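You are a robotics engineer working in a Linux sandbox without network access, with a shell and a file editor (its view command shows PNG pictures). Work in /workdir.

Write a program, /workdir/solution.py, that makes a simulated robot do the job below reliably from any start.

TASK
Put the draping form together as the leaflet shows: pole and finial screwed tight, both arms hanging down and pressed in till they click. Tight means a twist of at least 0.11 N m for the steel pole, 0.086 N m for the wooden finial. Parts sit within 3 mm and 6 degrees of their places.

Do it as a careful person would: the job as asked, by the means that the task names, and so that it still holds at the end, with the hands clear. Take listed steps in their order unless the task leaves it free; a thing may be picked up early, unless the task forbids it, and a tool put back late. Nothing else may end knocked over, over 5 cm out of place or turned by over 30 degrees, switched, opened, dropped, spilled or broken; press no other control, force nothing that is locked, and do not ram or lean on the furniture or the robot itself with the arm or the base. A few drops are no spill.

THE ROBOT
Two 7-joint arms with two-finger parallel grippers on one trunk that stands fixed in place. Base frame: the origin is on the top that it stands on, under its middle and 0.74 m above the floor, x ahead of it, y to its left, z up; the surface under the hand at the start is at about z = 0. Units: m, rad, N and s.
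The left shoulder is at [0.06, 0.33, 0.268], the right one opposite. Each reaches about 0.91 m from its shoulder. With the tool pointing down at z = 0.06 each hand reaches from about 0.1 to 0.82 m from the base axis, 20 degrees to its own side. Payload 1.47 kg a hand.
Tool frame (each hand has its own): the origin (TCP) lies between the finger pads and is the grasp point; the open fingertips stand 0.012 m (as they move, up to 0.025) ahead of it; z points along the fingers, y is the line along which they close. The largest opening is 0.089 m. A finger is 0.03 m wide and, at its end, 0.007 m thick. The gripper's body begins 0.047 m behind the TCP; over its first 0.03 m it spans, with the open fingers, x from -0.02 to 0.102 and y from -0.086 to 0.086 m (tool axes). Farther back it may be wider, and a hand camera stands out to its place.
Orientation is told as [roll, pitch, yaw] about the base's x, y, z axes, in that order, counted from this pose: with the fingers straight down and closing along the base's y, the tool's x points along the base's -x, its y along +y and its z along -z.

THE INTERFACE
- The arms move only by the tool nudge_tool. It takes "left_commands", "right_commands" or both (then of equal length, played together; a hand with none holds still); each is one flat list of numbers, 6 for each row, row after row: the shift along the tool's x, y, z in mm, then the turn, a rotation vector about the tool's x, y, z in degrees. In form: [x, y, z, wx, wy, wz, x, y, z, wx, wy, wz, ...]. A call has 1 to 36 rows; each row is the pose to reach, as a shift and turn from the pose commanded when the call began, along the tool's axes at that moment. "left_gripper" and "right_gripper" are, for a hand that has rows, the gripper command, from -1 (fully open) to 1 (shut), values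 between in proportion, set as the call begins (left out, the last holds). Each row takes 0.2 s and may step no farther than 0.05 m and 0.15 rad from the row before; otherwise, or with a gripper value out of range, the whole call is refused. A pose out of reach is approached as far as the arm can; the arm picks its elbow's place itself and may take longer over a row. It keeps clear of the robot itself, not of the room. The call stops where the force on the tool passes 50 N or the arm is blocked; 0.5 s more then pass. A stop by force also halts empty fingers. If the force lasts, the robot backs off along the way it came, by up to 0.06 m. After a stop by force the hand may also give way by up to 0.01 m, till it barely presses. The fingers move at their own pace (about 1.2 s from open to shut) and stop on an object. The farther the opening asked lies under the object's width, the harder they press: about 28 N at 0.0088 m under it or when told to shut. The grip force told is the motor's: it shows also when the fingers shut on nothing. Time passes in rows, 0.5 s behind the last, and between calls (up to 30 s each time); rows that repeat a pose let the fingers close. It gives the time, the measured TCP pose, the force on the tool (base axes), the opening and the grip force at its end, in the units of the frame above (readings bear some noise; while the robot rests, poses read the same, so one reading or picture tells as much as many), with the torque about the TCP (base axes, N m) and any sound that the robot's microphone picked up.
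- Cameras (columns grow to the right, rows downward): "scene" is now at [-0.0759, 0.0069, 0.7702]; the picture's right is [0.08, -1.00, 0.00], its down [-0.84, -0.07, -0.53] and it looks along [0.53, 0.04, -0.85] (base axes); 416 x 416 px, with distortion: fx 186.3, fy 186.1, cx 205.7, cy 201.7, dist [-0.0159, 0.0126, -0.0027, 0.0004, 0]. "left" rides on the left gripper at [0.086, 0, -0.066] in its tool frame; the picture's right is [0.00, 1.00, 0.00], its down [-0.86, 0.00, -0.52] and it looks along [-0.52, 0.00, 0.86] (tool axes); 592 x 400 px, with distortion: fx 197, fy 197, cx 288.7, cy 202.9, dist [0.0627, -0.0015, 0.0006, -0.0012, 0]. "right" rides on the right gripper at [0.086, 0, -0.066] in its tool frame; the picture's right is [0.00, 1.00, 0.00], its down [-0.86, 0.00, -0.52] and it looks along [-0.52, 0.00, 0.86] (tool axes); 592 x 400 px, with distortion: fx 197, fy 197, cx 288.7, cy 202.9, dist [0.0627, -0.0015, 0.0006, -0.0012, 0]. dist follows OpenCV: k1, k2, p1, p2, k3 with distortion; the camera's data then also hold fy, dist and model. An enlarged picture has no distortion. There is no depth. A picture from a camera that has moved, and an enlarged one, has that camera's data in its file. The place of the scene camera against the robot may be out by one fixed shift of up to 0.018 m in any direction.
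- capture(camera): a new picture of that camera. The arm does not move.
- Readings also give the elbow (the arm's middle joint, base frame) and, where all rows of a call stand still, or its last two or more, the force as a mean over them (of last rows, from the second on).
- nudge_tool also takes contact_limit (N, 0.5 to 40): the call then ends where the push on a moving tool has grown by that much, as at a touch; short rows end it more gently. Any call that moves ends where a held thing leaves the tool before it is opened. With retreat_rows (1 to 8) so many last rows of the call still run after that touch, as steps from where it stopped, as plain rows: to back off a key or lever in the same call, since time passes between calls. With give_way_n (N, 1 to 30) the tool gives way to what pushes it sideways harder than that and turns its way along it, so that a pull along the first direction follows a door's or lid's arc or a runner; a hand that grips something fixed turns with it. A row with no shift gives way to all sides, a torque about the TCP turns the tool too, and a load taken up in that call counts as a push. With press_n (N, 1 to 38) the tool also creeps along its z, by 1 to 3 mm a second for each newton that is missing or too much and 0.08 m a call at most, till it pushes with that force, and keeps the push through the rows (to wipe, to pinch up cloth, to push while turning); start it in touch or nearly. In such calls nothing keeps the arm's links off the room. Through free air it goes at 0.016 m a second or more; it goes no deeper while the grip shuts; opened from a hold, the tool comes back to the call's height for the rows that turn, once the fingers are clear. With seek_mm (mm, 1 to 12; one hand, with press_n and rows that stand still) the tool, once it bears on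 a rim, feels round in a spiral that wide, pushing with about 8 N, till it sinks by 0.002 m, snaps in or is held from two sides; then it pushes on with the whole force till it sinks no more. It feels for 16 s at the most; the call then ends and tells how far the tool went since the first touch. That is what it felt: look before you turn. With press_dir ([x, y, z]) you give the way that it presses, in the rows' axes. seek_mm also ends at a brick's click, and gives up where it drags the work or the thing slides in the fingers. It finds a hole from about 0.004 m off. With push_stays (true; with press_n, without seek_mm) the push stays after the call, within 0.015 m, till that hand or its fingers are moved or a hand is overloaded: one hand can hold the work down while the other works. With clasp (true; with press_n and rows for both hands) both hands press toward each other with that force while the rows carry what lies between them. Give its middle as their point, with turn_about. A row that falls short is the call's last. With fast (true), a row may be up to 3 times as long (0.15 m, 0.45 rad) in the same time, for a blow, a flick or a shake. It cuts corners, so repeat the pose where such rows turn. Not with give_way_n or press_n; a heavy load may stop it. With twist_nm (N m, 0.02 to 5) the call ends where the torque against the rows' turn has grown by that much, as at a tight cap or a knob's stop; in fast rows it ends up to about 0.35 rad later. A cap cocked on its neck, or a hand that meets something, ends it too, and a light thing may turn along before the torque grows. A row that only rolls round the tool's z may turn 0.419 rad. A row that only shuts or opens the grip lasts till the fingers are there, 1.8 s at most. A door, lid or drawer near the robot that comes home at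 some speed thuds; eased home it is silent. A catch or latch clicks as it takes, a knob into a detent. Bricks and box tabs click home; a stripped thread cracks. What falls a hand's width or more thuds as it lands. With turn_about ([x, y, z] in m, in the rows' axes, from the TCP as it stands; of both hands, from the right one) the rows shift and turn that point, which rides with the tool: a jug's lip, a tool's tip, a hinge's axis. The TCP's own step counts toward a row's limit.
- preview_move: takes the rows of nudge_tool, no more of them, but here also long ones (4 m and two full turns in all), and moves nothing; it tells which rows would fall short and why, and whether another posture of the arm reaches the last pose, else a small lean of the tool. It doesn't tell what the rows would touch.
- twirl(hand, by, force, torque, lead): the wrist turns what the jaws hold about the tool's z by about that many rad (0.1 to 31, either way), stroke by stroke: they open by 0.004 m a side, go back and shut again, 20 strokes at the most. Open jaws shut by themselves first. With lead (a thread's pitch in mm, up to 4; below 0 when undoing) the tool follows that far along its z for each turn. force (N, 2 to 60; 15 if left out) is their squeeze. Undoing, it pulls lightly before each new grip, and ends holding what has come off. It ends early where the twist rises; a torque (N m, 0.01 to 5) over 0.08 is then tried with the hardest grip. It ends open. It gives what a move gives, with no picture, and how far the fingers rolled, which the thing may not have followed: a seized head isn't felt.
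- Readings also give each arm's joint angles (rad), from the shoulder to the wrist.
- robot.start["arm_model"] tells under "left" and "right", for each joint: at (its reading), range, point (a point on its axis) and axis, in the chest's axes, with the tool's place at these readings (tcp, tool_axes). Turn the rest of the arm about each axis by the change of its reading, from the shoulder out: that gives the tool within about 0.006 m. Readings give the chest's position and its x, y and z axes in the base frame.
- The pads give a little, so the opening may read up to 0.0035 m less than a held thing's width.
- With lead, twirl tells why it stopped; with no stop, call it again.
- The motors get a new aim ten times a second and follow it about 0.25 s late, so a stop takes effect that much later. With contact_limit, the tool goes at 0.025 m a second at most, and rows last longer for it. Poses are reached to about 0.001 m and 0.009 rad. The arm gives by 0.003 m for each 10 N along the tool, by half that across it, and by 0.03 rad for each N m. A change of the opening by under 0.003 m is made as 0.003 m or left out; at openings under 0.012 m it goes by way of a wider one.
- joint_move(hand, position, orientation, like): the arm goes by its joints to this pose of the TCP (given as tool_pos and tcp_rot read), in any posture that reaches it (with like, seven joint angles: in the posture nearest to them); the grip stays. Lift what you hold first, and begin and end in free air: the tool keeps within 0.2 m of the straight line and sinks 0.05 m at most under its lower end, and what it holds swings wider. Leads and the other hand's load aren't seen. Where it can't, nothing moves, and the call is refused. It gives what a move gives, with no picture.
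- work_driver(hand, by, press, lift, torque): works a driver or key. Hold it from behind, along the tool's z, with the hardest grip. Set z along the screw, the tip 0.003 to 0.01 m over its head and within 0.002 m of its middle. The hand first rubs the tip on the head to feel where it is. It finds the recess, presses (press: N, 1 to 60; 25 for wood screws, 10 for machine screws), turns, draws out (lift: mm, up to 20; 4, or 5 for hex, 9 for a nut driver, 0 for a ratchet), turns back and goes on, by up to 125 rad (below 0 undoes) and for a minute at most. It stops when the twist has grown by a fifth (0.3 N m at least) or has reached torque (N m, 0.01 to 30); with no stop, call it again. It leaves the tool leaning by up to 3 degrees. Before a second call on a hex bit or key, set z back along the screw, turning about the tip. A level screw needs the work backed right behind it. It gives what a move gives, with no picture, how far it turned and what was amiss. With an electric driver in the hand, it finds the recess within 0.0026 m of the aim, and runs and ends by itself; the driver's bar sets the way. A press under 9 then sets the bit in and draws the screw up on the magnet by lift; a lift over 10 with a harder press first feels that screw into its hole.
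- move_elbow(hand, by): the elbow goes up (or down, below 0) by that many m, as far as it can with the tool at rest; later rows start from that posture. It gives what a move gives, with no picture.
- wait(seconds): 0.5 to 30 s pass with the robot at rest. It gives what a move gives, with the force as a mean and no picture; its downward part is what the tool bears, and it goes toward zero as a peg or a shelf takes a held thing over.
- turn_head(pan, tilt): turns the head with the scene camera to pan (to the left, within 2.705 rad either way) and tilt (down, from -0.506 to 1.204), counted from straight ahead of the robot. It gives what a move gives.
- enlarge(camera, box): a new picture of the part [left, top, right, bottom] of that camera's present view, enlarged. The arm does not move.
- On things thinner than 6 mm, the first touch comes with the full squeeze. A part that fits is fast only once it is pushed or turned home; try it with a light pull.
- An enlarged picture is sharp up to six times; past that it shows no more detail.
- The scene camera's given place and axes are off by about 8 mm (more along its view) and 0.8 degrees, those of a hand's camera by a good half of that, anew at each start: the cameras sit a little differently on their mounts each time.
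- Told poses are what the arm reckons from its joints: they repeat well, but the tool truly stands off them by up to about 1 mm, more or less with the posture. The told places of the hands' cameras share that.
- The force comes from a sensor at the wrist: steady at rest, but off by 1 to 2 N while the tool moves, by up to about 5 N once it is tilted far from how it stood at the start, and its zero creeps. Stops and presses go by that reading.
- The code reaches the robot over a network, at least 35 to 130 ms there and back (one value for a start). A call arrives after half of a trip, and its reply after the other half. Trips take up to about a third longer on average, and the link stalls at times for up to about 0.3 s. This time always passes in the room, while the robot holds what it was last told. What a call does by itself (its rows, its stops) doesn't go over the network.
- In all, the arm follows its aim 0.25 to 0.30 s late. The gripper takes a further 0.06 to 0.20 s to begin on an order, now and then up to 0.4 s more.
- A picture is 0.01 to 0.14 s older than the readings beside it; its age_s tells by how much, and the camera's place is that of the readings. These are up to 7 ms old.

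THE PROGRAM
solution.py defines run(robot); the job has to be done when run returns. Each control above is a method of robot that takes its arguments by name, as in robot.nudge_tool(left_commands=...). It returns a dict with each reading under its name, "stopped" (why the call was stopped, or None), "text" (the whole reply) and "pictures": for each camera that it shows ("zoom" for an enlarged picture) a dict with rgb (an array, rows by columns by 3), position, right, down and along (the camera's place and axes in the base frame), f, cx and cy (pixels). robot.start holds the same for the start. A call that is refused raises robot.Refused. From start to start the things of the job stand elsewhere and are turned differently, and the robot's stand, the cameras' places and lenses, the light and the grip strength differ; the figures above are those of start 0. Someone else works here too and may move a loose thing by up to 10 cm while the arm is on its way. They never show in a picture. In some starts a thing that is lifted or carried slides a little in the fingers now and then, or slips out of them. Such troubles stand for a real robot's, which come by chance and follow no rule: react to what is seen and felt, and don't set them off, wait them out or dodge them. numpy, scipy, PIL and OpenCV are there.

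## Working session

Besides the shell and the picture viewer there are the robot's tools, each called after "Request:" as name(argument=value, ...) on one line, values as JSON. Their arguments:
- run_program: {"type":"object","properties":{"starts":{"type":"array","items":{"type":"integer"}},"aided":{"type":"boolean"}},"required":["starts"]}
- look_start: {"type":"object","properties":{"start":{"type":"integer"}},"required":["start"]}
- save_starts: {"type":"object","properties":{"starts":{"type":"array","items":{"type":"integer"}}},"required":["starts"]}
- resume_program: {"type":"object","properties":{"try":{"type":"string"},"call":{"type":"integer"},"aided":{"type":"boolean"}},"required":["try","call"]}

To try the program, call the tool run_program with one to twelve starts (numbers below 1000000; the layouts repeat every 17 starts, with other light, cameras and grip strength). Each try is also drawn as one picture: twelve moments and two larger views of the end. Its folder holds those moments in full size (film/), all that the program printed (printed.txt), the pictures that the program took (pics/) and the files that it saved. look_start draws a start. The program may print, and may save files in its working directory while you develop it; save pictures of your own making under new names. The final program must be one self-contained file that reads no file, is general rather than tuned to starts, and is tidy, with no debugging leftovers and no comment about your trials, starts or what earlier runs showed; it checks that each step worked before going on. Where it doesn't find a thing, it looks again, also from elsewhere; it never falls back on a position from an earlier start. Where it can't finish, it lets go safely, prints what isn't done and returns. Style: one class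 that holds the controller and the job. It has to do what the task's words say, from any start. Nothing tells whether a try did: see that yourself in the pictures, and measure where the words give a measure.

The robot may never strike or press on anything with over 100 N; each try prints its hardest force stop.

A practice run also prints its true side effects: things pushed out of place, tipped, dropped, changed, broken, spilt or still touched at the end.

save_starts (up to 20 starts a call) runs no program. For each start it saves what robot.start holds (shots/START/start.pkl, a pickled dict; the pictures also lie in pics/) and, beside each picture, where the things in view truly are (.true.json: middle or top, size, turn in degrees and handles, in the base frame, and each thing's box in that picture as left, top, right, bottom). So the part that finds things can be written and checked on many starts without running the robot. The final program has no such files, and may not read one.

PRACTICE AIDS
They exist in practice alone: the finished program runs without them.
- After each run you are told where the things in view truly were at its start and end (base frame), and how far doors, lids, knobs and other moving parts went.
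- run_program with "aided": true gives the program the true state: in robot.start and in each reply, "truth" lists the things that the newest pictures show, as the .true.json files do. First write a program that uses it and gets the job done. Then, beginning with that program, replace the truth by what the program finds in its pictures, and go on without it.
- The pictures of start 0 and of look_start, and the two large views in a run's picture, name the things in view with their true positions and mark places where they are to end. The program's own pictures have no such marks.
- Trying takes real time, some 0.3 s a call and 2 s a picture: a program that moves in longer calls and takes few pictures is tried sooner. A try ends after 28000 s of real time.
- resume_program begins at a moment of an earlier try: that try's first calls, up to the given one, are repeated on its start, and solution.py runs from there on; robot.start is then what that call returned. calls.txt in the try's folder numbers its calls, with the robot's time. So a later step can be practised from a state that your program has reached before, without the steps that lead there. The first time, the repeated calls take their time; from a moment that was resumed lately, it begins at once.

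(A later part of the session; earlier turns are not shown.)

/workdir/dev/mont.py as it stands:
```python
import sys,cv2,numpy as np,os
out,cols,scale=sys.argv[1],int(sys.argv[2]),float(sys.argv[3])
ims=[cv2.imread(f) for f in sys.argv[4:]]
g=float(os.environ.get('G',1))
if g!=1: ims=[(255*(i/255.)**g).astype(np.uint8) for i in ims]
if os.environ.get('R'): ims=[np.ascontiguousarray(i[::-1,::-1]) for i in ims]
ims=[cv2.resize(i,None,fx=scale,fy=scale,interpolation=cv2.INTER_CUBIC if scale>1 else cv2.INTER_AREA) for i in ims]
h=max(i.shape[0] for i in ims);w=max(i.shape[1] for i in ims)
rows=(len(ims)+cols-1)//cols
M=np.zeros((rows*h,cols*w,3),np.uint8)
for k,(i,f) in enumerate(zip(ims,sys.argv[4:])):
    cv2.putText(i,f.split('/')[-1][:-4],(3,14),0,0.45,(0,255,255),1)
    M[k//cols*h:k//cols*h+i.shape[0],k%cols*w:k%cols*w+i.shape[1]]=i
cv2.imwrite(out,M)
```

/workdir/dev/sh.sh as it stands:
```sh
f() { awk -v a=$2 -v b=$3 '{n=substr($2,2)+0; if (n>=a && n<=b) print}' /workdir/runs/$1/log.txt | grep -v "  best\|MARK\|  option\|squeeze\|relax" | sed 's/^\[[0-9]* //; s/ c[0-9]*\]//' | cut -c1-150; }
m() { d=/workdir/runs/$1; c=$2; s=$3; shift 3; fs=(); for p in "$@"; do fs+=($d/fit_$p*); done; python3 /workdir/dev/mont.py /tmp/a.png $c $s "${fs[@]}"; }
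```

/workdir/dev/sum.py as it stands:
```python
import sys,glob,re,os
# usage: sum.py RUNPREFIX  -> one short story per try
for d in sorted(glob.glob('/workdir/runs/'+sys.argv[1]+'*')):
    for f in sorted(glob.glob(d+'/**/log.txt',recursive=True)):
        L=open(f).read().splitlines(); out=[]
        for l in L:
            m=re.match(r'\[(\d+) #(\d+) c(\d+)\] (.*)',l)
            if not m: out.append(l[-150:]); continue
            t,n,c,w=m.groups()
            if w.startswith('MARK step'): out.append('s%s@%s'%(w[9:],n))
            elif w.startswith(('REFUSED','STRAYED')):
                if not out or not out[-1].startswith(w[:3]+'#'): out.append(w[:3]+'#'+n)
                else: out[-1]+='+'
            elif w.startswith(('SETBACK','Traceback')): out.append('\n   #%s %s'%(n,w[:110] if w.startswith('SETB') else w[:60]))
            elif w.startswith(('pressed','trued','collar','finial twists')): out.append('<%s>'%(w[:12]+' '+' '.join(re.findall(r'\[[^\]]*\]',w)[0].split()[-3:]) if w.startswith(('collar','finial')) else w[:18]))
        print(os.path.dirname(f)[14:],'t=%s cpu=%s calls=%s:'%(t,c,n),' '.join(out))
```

```bash
cd /workdir; source dev/sh.sh; python3 dev/sum.py 045 | cut -c1-230 | grep -v "torso was not found\|no way was found"; n=$(grep "closed torso" runs/045_start99/log.txt | head -1 | sed 's/.*#\([0-9]*\).*/\1/'); f 045_start99 $((n-6)) $((n+45)); sed -n "$n,$((n+14))p" runs/045_start99/calls.txt | tr '\n' ';'
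```

```text
045_start100 t=1792 cpu=241 calls=976: s0@95 
   #127 SETBACK making room no place was found for the finial s1@150 s2@219 <collar 32 [0 0.126 0.1839 0.214]> s3@241 s4@299 
   #318 SETBACK the cage the cage is not where it was s5@364 
   #370 SETBACK making room the finial was not found s6@434 s7@483 s8@531 <finial twist 0.11 0.21 0.25]> s9@644 STR#674++++++ <pressed True 0.330> s10@787 
   #820 SETBACK the second arm the arm 2 is out of reach REF#854++ <pressed True 0.809> s11@936 s12@976
045_start101 t=1538 cpu=209 calls=856: s0@83 s1@155 s2@224 <collar 32 [0 0.0836 0.1538 0.162]> s3@247 s4@306 s5@353 s6@359 s7@410 s8@454 <finial twist 0.11 0.15 0.15]> s9@561 REF#599++ <pressed True -0.41> s10@688 <pressed True 1.
045_start103 t=1839 cpu=238 calls=985: s0@77 s1@157 
   #171 SETBACK screwing the pole on the pole is out of reach 
   #183 SETBACK screwing the pole on the pole is out of reach 
   #218 SETBACK screwing the pole on the pole was out of reach s2@287 <collar 10 [0 0.061 0.1702 0.1751]> s3@318 s4@373 s5@418 s6@424 s7@467 s8@516 <finial twist 0.13 0.16 0.22]> s9@633 STR#651 <pressed True 0.212> s10@773 <presse
   #948 SETBACK setting the torso straight the torso still leans s12@985
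045_start112 t=1648 cpu=230 calls=984: s0@74 s1@150 s2@229 <collar 35 [0 -0.0257 0.1835 0.1546]> s3@262 
   #285 SETBACK the pincushion the ring is not where it was s4@355 s5@406 s6@415 s7@471 s8@520 <finial twist 0.11 0.14 0.18]> s9@628 <pressed True 0.585> s10@740 <pressed True 0.385> s11@864 
   #905 SETBACK setting the torso straight the torso still leans 
   #942 SETBACK setting the torso straight the torso still leans s12@984
045_start98 t=2028 cpu=326 calls=1184: s0@88 s1@168 s2@239 <collar 30 [0 0.144 0.1623 0.157]> s3@264 s4@321 
   #408 SETBACK the cage the cage did not go down on to its seat s5@437 s6@443 s7@486 s8@532 <finial twist 0.02 0.17 0.18]> s9@643 
   #687 SETBACK the first arm the arm 1 slipped out of the fingers STR#728 <pressed True 0.611> s10@811 
   #938 SETBACK the second arm the peg of arm 2 did not go into its socket 
   #1007 SETBACK the second arm the peg of arm 2 did not go into its socket 
   #1012 SETBACK the second arm the arm 2 slipped out of the fingers 
045_start99 t=1506 cpu=400 calls=938: s0@78 s1@152 s2@232 <collar 45 [0 0.1467 0.1807 0.1977]> s3@259 s4@313 s5@360 s6@366 
   #388 SETBACK the torso the torso slipped out of the fingers 
#381 close look torso 0.7459 0.7459 297 [0.1949 0.0191 0.0156]
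#383 close look torso 0.7954 0.7449 606 [-0.0488 0.0381 -0.0033]
#386 closed torso 0.0353 27.4 [-0.3 0.5 -0.2]
#388 load torso 0.7766 267 [0.5781 0.1997 0.3063] [-0.1648 0.3009 -0.0147]
#388 SETBACK the torso the torso slipped out of the fingers
#393 refresh 0.8003 256 [2.07 -0.27 0.02] []
#400 inspected torso [0.3159 0.244 0.2337 0.2861 0] 0.2932 [0.4786 -0.0047 0.0122] [-0.1069 0.0201 0.9941]
#407 caught torso 0.1525 256 0.03712 [0.3565 -0.0863 0.1736] [-0.0132 -0.0048 0.9999]
#407 caught torso 0.2323 256 0.02585 [0.3098 -0.0464 0.1867] [0.3608 -0.3131 0.8785]
#407 SETBACK the torso the torso was not found
#412 refresh 0.8188 257 [2.20 -0.14 0.02] ['torso']
#421   located scene torso 0.2342 [0.3774 -0.0032 0]
#424   located left torso 0.2824 [0.4214 0.1165 -0]
#431   located left torso 0.3399 [0.4776 0.0042 0]
386 681.9 s nudge_tool;387 684.4 s nudge_tool;388 684.6 s enlarge;389 687.0 s joint_move;390 689.1 s joint_move;391 689.2 s capture;392 689.4 s enlarge;393 689.5 s enlarge;394 689.6 s enlarge;395 692.6 s joint_move;396 693.7 s nudge_tool;397 693.8 s enlarge;398 698.1 s joint_move;399 700.4 s joint_move;400 701.5 s nudge_tool;
```

```bash
cd /workdir; source dev/sh.sh; f 045_start98 811 1045 | grep -v "refresh\|located"; grep "#1028 \|#1029 \|#103[0-9] " runs/045_start98/log.txt | grep "option\|spin" | head -12 | cut -c1-100
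```

```text
#811 hangs 0.8862 101 [-0.03 -3.05 -1.48] [-0.1957 -0.4719 0.7928]
#827 inspected arm 2 [0.7523 0.7029 0.3588 0.4189 0.744 0.694 0.3742 0.3964 0] 0.8119 [0.1067 -0.2507 0.024] [-0.4891 -0.2867 0.8237]
#827   spin right 2.74 2.618 1
#827   spin left 0.179 None None
#835 upper 0.6975 357 [1.39 -0.32 -0.17] [-0.12 -0.23 -2.61]
#841 spun 150 [0.4 -0.4 0] [0.03 0.15 0.01]
#844 upper 0.6671 369 [0.1689 -0.4391 -0.0949] [-0.744 -0.3503 -0.3374]
#853 close look arm 2 0.9814 0.9814 145 [2.63 -0.23 0.38]
#855 close look arm 2 0.9748 0.9653 278 [-0.0641 0.0451 0.034]
#858 closed arm 2 0.0217 21.9 [0.7 -0.6 -0.3]
#860 load arm 2 0.8871 133 [-0.28 -0.46 -1.07] [-0.1433 0.7815 0.5884]
#861   hand over 69 [1.55 1.89 2.02 2.89]
#868 load arm 2 0.952 133 [-3.69 -0.33 2.94] [0.42 -1.08 -0.27]
#872 roll 27.33 44.62 [0.16 0.08 -4.10]
#872 peg 0.6254 162 -5.145 [-0.0203 0.0036 0.2058]
#876 taker sees 0.7334 99 [-0.3233 -0.0412 -0.0243]
#879 closed arm 2 0.0236 22.4 [0.60 0.20 -1.70]
#883 handed 0.7317 273 [-1.11 0.21 -2.30] [1.64 0.87 -0.57]
#887 load arm 2 0.8725 121 [-0.864 0.1895 0.3164] [0.89 -1.78 -0.21]
#893 upper 0.803 244 [0.0988 0.2232 0.1861] [0.0571 -0.2907 0.7684]
#895 line up 0.8252 78 0.841 198 [-0.2514 0.3387 0.0382] [2.69 -2.00 -0.38]
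#903 roll 42.15 42.84 [-0.01 0.06 1.04]
#903 line up 0.5373 169 0.7216 400 [0.3121 -0.317 -0.1849] [-0.84 1.43 0.90]
#909 entered [0 0] [-0.23 -0.14 -9.12] [0.7575 0.4872 0.4162] [2.80 0.40 -1.50]
#916 entered [0.00 2.00] [-0.03 1.96 -9.71] [0.7422 0.5277 0.2724] [3.20 0.10 -1.20]
#923 entered [0.00 -2.00] [-0.26 -1.77 -7.67] [0.5914 0.4464 0.2473] [2.50 0.50 -0.70]
#930 entered [2.00 0.00] [1.50 -0.20 -10.61] [0.7009 0.4341 0.2967] [3.00 -0.30 -1.30]
#937 entered [-2.00 0.00] [-2.76 -0.18 -10.46] [0.6791 0.2854 0.3415] [3.20 -0.70 -0.80]
#938 SETBACK the second arm the peg of arm 2 did not go into its socket
#951 load arm 2 0.8024 121 [-0.7797 -0.4092 0.2735] [0.89 -2.03 1.00]
#959 upper 0.8748 244 [-0.0494 0.8441 -0.0783] [0.52 0.28 -1.07]
#964 line up 0.7345 83 0.5663 196 [0.37 1.17 -0.08] [-1.90 -1.28 0.70]
#972 roll 58.63 58.04 [0.0348 -0.0141 0.502]
#972 line up 0.693 170 0.6184 404 [-0.5606 -0.4044 0.4048] [1.67 2.38 -1.12]
#978 entered [0 0] [-1.00 0.61 -7.35] [0.6522 0.4733 0.2209] [2.30 0.60 -0.90]
#985 entered [0.00 2.00] [-0.73 1.84 -9.00] [0.6953 0.5516 0.285] [2.20 0.40 -0.90]
#992 entered [0.00 -2.00] [-0.29 0.34 -7.59] [0.6428 0.4281 0.2104] [2.70 0.00 -0.90]
#999 entered [2.00 0.00] [1.99 0.60 -10.31] [0.6848 0.4833 0.2953] [3.30 -0.30 -0.60]
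#1006 entered [-2.00 0.00] [-1.83 0.11 -8.57] [0.6577 0.4959 0.2286] [2.60 0.30 0.50]
#1007 SETBACK the second arm the peg of arm 2 did not go into its socket
#1011   hand over 62 [2.38 2.42 2.43 2.62]
#1012 SETBACK the second arm the arm 2 slipped out of the fingers
#1026 inspected arm 2 [0.6344 0.3531 0.339 0.3481 0.9545 0.6235 0.5494 0.582 0] 0.9681 [0.4824 0.001 0.0248] [-0.4689 0.1864 0.8633]
#1026 SETBACK the second arm no way was found to mount arm 2
#1042 inspected arm 2 [0.8941 0.7518 0.6144 0.5355 0.8463 0.6764 0.572 0.4984 0] 0.8493 [0.4814 0.0007 0.025] [-0.4717 0.1676 0.8657]
#1042 SETBACK the second arm no way was found to mount arm 2
```

```bash
cd /workdir; ls; wc -l src/*.py; ls runs | tail -20
```

```text
dev
pics
runs
shots
solution.py
src
start0
   121 src/00_head.py
    38 src/05_shapes.py
   166 src/07_parts.py
    37 src/10_class.py
   448 src/20_robot.py
   329 src/30_vision.py
   340 src/35_finding.py
   375 src/40_handling.py
   340 src/60_job.py
   271 src/70_arms.py
    94 src/80_run.py
  2559 total
037_start90
037_start94
038_start90
039_start90
040_start90
041_start87
041_start92
041_start93
041_start95
041_start96
041_start97
042_start95
043_start95
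044_start95
045_start100
045_start101
045_start103
045_start112
045_start98
045_start99
```

```bash
cd /workdir; cat src/70_arms.py
```

```text
    # ---- The arms ----

    def arm_grips(self, name, places=(-.075, -.06, -.095, -.115)):
        """Ways to pick a lying arm up from above, at these places along it."""
        limb = self.things[name] @ LIMB
        return [grip(0, .027 + .055 * along, .008, tilt, .003 * bool(tilt), [0, np.pi], abs(along + .075) * 30 + abs(tilt) / 20,
                     at=inverse(self.things[name]) @ shift(place(limb, (0, 0, along))) @ turn(Z * bearing(limb[:3, 2])))
                for along in places for tilt in (0, 20, -20)]

    def press_plan(self, hand, socket, hold, **changes):
        """The track that brings an arm, held at the pose hold in the tool frame, into a socket, and its situations."""
        seat = changes.get('things', self.things)['torso'] @ socket
        close = self.situation(hand, .048, ('arm', hold), self.form, **changes)
        return (np.array([[seat @ shift(0, 0, -back) @ inverse(hold) for back in (0.07, 0.03, 0)]]),
                [self.situation(hand, .048, ('arm', hold), **changes), close, close])

    def plan_spin(self, presser, socket, holds, limit=np.inf):
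        """The cost, the torso's spin and the index of the hold with which a hand can best press an arm in."""
        options, best = [], (limit, None, None)
        for angle in AROUND - np.pi:
            for index, (hold, penalty) in enumerate(holds):
                cost, balls = self.track_balls(presser, *self.press_plan(
                    presser, socket, hold, things=self.spun(angle), other=None), tries=8)
                options.append((cost + penalty + 0.7 * (abs(angle) > 0.01), angle, index, balls))
        for cost, angle, index, balls in sorted(options, key=lambda option: option[0])[:20]:
            if cost < best[0]:
                plan = self.hold_plan(OTHER[presser], GRIPS['neck'], things=self.spun(angle), other=balls)
                cost += (self.rate(OTHER[presser], *plan)[1] + self.penalties(GRIPS['neck'])).min()
                best = (cost, angle, index) if cost < best[0] else best
        self.note('  spin', presser, *best)
        return best

    def plan_pressing(self, name, socket):
        """Chooses the hand that fetches an arm and then steadies the torso, the grips, and the torso's spin."""
        options, holds = self.pick_options(name, self.arm_grips(name)), [
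            (inverse(grip.tools[0]), grip.penalty) for grip in GRIPS['shoulder']]
        best, choice = np.inf, None
        for giver in HANDS:
            for fetching, _, pick in [option for option in options if option[1] == giver][:1]:
                cost, angle, index = self.plan_spin(OTHER[giver], socket, holds, best - fetching)
                if angle is not None:
                    best, choice = fetching + cost, (giver, pick, GRIPS['shoulder'][index], angle)
        if choice is None:
            self.bring_near(name)
            raise Setback(f'no way was found to mount {name}')
        return choice

    def spin_torso(self, angle):
        """Turns the torso on its pole by the finial."""
        if not angle or abs(angle) < 0.01:
            return
        hand = self.reach_finial(angle)
        self.set_opening(hand, 0)
        self.glide(hand, self.aims[hand] @ turn(-Z * angle), rest=3)
        self.note('spun', angle / DEG, self.force(hand), np.array(self.now[hand + '_torque']))
        self.things.update(self.spun(angle))
        self.leave_finial(hand)

    def meet(self, giver, grip):
        """Holds a load out and brings the other hand near to its grip on it; tells whether both hands got there."""
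        taker, hold, opening = OTHER[giver], self.held[giver][1], self.opening(OTHER[giver])
        self.park(taker)
        inward = -0.8 * np.sign(self.arms[giver].points[0, 1])
        tools = np.array([frame(spot, self.random.normal((0, inward, -0.4), 0.5), self.random.normal(size=3))
                          for spot in self.random.uniform((.25, -.35, .12), (.65, .35, .45), (500, 3))])
        giving = np.stack([tools, tools @ shift(0, 0, -.07)], axis=1)
        backs = np.array([grip.tools[0] @ shift(0, 0, -back) for back in (.07, .03, 0)])
        taking = (tools @ hold)[:, None] @ backs
        postures, costs = self.rate(giver, giving, [self.situation(giver, other=None)] * 2, tries=8)
        chosen = np.flatnonzero(np.isfinite(costs))
        costs[chosen] += self.rate(taker, taking[chosen], [self.situation(taker, opening, other=None)] * 3, tries=8)[1]
        by_shoulder = any(grip is other for other in GRIPS['shoulder'])
        costs += 4 * tools[:, 2, 3] - 1.5 * by_shoulder * (tools @ hold)[:, :3, 0] @ unit((0, inward, 1))
        self.note('  hand over', np.isfinite(costs).sum(), np.sort(costs)[:4])

        def situations(**changes):
            return [self.situation(taker, **changes)] + [self.situation(taker, touching=['hand'], **changes)] * 2

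        for index in np.argsort(costs)[:min(20, np.isfinite(costs).sum())]:
            if (np.isfinite(self.rate(taker, taking[[index]], situations(other=self.standing_balls(giver, postures[index])))[1][0])
                    and self.travel(giver, postures[index], tools[index])):
                self.rest(giver)
                self.look_at_load(giver)
                if by_shoulder:
                    self.look_at_peg(giver)
                return self.go_to_best(taker, (self.load_pose(giver) @ backs)[None], situations()) is not None
        return False

    def look_at_peg(self, hand):
        """Measures how a held arm has rolled in the fingers, with the other hand's camera from beyond its shoulder."""
        name, hold = self.held[hand]
        limb = self.load_pose(hand) @ LIMB
        lookouts = self.lookouts(np.zeros(3), (.15, .21), np.array([85, 72, 60]) * DEG, AROUND)
        eyes = (lookouts @ HAND_CAMERA)[:, :3, 3]
        view = self.look_at(OTHER[hand], limb[:3, 3], 0.035, limb @ lookouts, [],
                            12 * np.linalg.norm(eyes, axis=1) + 15 * np.linalg.norm(eyes[:, :2] + 0.02 * X[:2], axis=1))
        if view is not None:
            seen = self.best_roll([view], self.best_fit([view], [
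                self.guess(name, self.load_pose(hand), (2, 2, .3, 1, 1, 3), pivot=limb)], (30, 20, 14, 8, 4, 2.5)), 6)
            self.held[hand] = name, hold @ LIMB @ turn(Z * bearing((inverse(limb) @ seen.pose @ LIMB)[:3, 0])) @ inverse(LIMB)
            self.note('peg', seen.score, seen.count, bearing((inverse(limb) @ seen.pose @ LIMB)[:3, 0]) / DEG, place(inverse(limb), self.eye(view)[:3, 3]))

    def hand_over(self, giver, grip):
        """Passes a load to the other hand, which takes it with this grip."""
        taker, name, opening = OTHER[giver], self.held[giver][0], grip.width + 0.02
        self.set_opening(taker, opening)
        if not any(self.meet(giver, grip) for _ in range(3)):
            raise Setback(f'{name} cannot be handed over')
        grasp = self.load_pose(giver) @ grip.tools[0]
        self.glide(taker, grasp @ shift(0, 0, -.04), rest=1)
        seen = self.guess(name, self.load_pose(giver), (2, 2, 2, .5, .5, .5), pivot=self.load_pose(giver))
        self.fit([self.zoom(taker, place(self.load_pose(giver), self.kind(name).points))], [seen], (20, 14, 8, 4, 2.5))
        self.note('taker sees', seen.score, seen.count, (seen.pose - self.load_pose(giver))[:3, 3] / MM)
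        grasp = seen.pose @ grip.tools[0]
        self.glide(taker, grasp, step=0.005, rest=1, contact_limit=4)
        self.steer(taker, (0, 0, 0), grasp[:3, 3])
        self.clasp(taker, name, seen.pose, grip.width, excess=0.001)
        self.held[giver] = None
        self.set_opening(giver, opening)
        self.glide(giver, self.aims[giver] @ shift(0, 0, -.07), rest=1)
        load = self.load_guess(taker)
        points = place(self.load_pose(taker), self.kind(name).points)
        self.fit([self.zoom(hand, points) for hand in HANDS], [load], (20, 14, 8, 4, 2.5))
        self.note('handed', load.score, load.count, (load.pose - self.held[taker][1])[:3, 3] / MM, rotation_vector(inverse(self.held[taker][1]) @ load.pose) / DEG)
        self.held[taker] = name, load.pose

    def hand_back(self):
        """Passes an arm that is held by its shoulder to the other hand, which can lay it down with its peg up."""
        for hand, load in list(self.held.items()):
            if load and load[0].startswith('arm') and load[1][2, 2] > 0 and np.linalg.norm(load[1][:3, 3]) < 0.04:
                self.hand_over(hand, GRIPS['limb'][0])

    def present(self, hand, socket, gap, aside=(0, 0)):
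        """Brings the held arm's peg on to a socket's axis, with this gap between the shoulders."""
        goal, hold = self.things['torso'] @ socket @ shift(*aside, -gap), self.held[hand][1]
        if self.glide(hand, goal @ inverse(hold), step=0.01, rest=1, contact_limit=5)['stopped']:
            raise Setback('the arm met something on its way to the socket')
        self.steer(hand, place(hold, 0.009 * Z), place(goal, 0.009 * Z), 0.3 * MM)

    def watch_socket(self, hand, socket, views):
        """Takes a hand's camera to the side of a socket, well round from earlier views; tells whether it got there."""
        seat = self.things['torso'] @ socket
        target = place(seat, -0.005 * Z)
        lookouts = self.lookouts(target, (.15, .2, .26), np.array((5, 20, 35, 50, 65, 80)) * DEG, AROUND)
        sights = (lookouts @ HAND_CAMERA)[:, :3, 2] @ seat[:3, :3]
        penalties = 12 * np.linalg.norm((lookouts @ HAND_CAMERA)[:, :3, 3] - target, axis=1) + 2 * np.abs(sights[:, 2] - 0.35)
        for view in views:
            penalties += 6 * (unit(sights[:, :2]) @ unit(view.told[:3, 2] @ seat[:3, :2])) ** 2
        aslant = (sights[:, 2] > 0.12) & (sights[:, 2] < 0.6)
        return self.move_camera(hand, target, 0.03, lookouts[aslant], self.form, penalties[aslant])

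    def joint_view(self, hand, socket):
        """The other hand's picture of a socket and of the shoulder that this hand holds to it."""
        return self.zoom(OTHER[hand], [(self.things['torso'] @ socket)[:3, 3], place(self.load_pose(hand), -0.015 * Z)], 0.022)

    def line_up_peg(self, hand, socket):
        """Measures the held arm and its socket in the same pictures, which the other hand takes from two sides."""
        name, views = self.held[hand][0], []
        for gap in (0.018, 0.014):
            if self.watch_socket(OTHER[hand], socket, views):
                if not views:
                    self.look_at_torso(OTHER[hand])
                self.present(hand, socket, gap)
                views.append(self.joint_view(hand, socket))
                hold = self.held[hand][1]
                load = self.best_fit(views, [self.guess(name, hold @ shift(up * MM, 0, out * MM), (1.5, 1.5, 1.5, 1, 1, 2), hand, hold)
                                             for up in (0, 2, -2, 4, -4, 6) for out in (0, 2, -2)])
                load = self.best_roll(views, load, 12) if len(views) > 1 else load
                upper = self.upper_guess((1, 1, 1, .8, .8, 1))
                self.fit(views, [load, upper], (20, 14, 8, 4, 2.5))
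                self.note('line up', load.score, load.count, upper.score, upper.count, place(inverse(self.things['torso'] @ socket) @ upper.pose @ socket, (0, 0, 0)) / MM, place(inverse(self.held[hand][1]) @ load.pose, (0, 0, 0)) / MM)
                if min(load.score, upper.score) < 0.35:
                    raise Setback(f'{name} cannot be lined up with its socket')
                self.move_upper(upper.pose)
                self.held[hand] = name, load.pose
        if not views:
            raise Setback(f'the socket for {name} cannot be seen')
        if abs(bearing(self.held[hand][1][2:0:-1, 2])) > 20 * DEG:
            raise Setback(f'{name} sits askew in the fingers')

    def enter_peg(self, hand, socket):
        """Slips the peg lightly into its socket, and sees whether it went in or pushed the torso aside."""
        for aside in np.array([(0, 0), (0, 2), (0, -2), (2, 0), (-2, 0)]) * MM:
            self.present(hand, socket, 0.013, aside)
            way = (self.things['torso'] @ socket)[:3, 2]
            self.slide(hand, 0.0095 * way, step=0.002, rest=1, contact_limit=2.5)
            guesses = [self.upper_guess((1, 1, .5, .5, .5, 1)) for _ in range(3)]
            for index, guess in enumerate(guesses):
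                guess.pose = shift(0.003 * index * way) @ guess.pose
            self.move_upper(self.best_fit([self.joint_view(hand, socket)], guesses).pose)
            self.note('entered', aside / MM, (inverse(self.things['torso'] @ socket) @ self.load_pose(hand))[:3, 3] / MM, np.array([g.score for g in guesses]), self.force(hand))
            if self.shoulder_gap(hand, socket) < 0.0068:
                return
            self.slide(hand, -0.006 * way)
        raise Setback(f'the peg of {self.held[hand][0]} did not go into its socket')

    def shoulder_gap(self, hand, socket):
        return -(inverse(self.things['torso'] @ socket) @ self.load_pose(hand))[2, 3]

    def squeeze(self, hand, seat, most):
        """Pushes along a socket's axis while the other hand pushes back, till the catch snaps; tells whether it did."""
        backer, way = OTHER[hand], seat[:3, 2]
        unloaded = {side: self.force(side) for side in HANDS}
        push = backing = 0.0
        snapped, pushes = False, []
        while not snapped and push < most and len(pushes) < 45 and not (len(pushes) > 5 and 8 < push < pushes[-5] + 1):
            steps = {hand: way * 0.9 * MM, backer: -way * np.clip(0.25 * (0.9 * push + 1.5 * (push > 2) - backing), -1, 1) * MM}
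            snapped = self.heard(self.slide_both(steps), 'snap', 'click')
            push, backing = (unloaded[hand] - self.force(hand)) @ way, (self.force(backer) - unloaded[backer]) @ way
            pushes.append(push)
            self.note('  squeeze', push, backing, (self.force(hand) - unloaded[hand]) @ seat[:3, :3], snapped)
        for _ in range(4):
            if max(push, backing) > 2:
                self.slide_both({hand: -way * push * 0.25 * MM, backer: way * backing * 0.25 * MM})
                push, backing = (unloaded[hand] - self.force(hand)) @ way, (self.force(backer) - unloaded[backer]) @ way
                self.note('  relax', push, backing)
        return snapped

    @staticmethod
    def heard(reply, *sounds):
        return any(sound in line for line in reply['text'].splitlines() if line.startswith('heard') for sound in sounds)

    def mount_arm(self, name, socket):
        if name in self.form:
            return
        if self.pressing is None:
            self.empty_hands()
        if self.holder(name) is None:
            self.pressing = None
            self.inspect(name)
            self.pressing = giver, pick, _, angle = self.plan_pressing(name, socket)
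            self.spin_torso(angle)
            self.take(giver, name, pick)
        giver, _, grip, _ = self.pressing
        hand = OTHER[giver]
        if self.held[giver]:
            self.hand_over(giver, grip)
        if self.approach(hand, *self.press_plan(hand, socket, self.held[hand][1])) is None:
            self.spin_torso(self.plan_spin(hand, socket, [(self.held[hand][1], 0)])[1])
            raise Setback(f'{name} cannot be brought to its socket')
        self.rest(hand)
        self.look_at_load(hand)
        self.present(hand, socket, 0.035)
        self.line_up_peg(hand, socket)
        self.enter_peg(hand, socket)
        self.mark(name + '_offered')
        self.hold_torso(giver)
        self.press_arm(hand, socket)

    def press_arm(self, hand, socket):
        """Presses the arm in till it clicks, lets go, and sees that it hangs there."""
        name, backer = self.held[hand][0], OTHER[hand]
        snapped = self.squeeze(hand, self.things['torso'] @ socket, 39)
        self.note('pressed', snapped, self.shoulder_gap(hand, socket) / MM)
        if not snapped:
            self.slide(hand, -0.012 * (self.things['torso'] @ socket)[:3, 2], step=0.003, contact_limit=4)
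            raise Setback(f'{name} did not click')
        self.held[hand], self.things[name] = None, self.things['torso'] @ socket
        self.form.append(name)
        self.set_opening(hand, self.opening(hand) + 2 * PLAY)
        self.glide(hand, self.aims[hand] @ shift(0, 0, -.07), rest=1)
        self.release_torso(backer)
        self.look_at_torso(backer)
        arm = self.guess(name, self.things[name], (2, 2, 2, 1, 1, 2), pivot=self.things[name])
        self.fit([self.zoom(hand, place(self.things[name], self.kind(name).points))], [arm], (20, 14, 8, 4, 2.5))
        self.note('hangs', arm.score, arm.count, (inverse(self.things[name]) @ arm.pose)[:3, 3] / MM, rotation_vector(inverse(self.things[name]) @ arm.pose) / DEG)
        if arm.score < 0.3:
            self.form.remove(name)
            self.things[name] = self.fallen(name, self.things[name])
            raise Setback(f'{name} did not stay in its socket')
```

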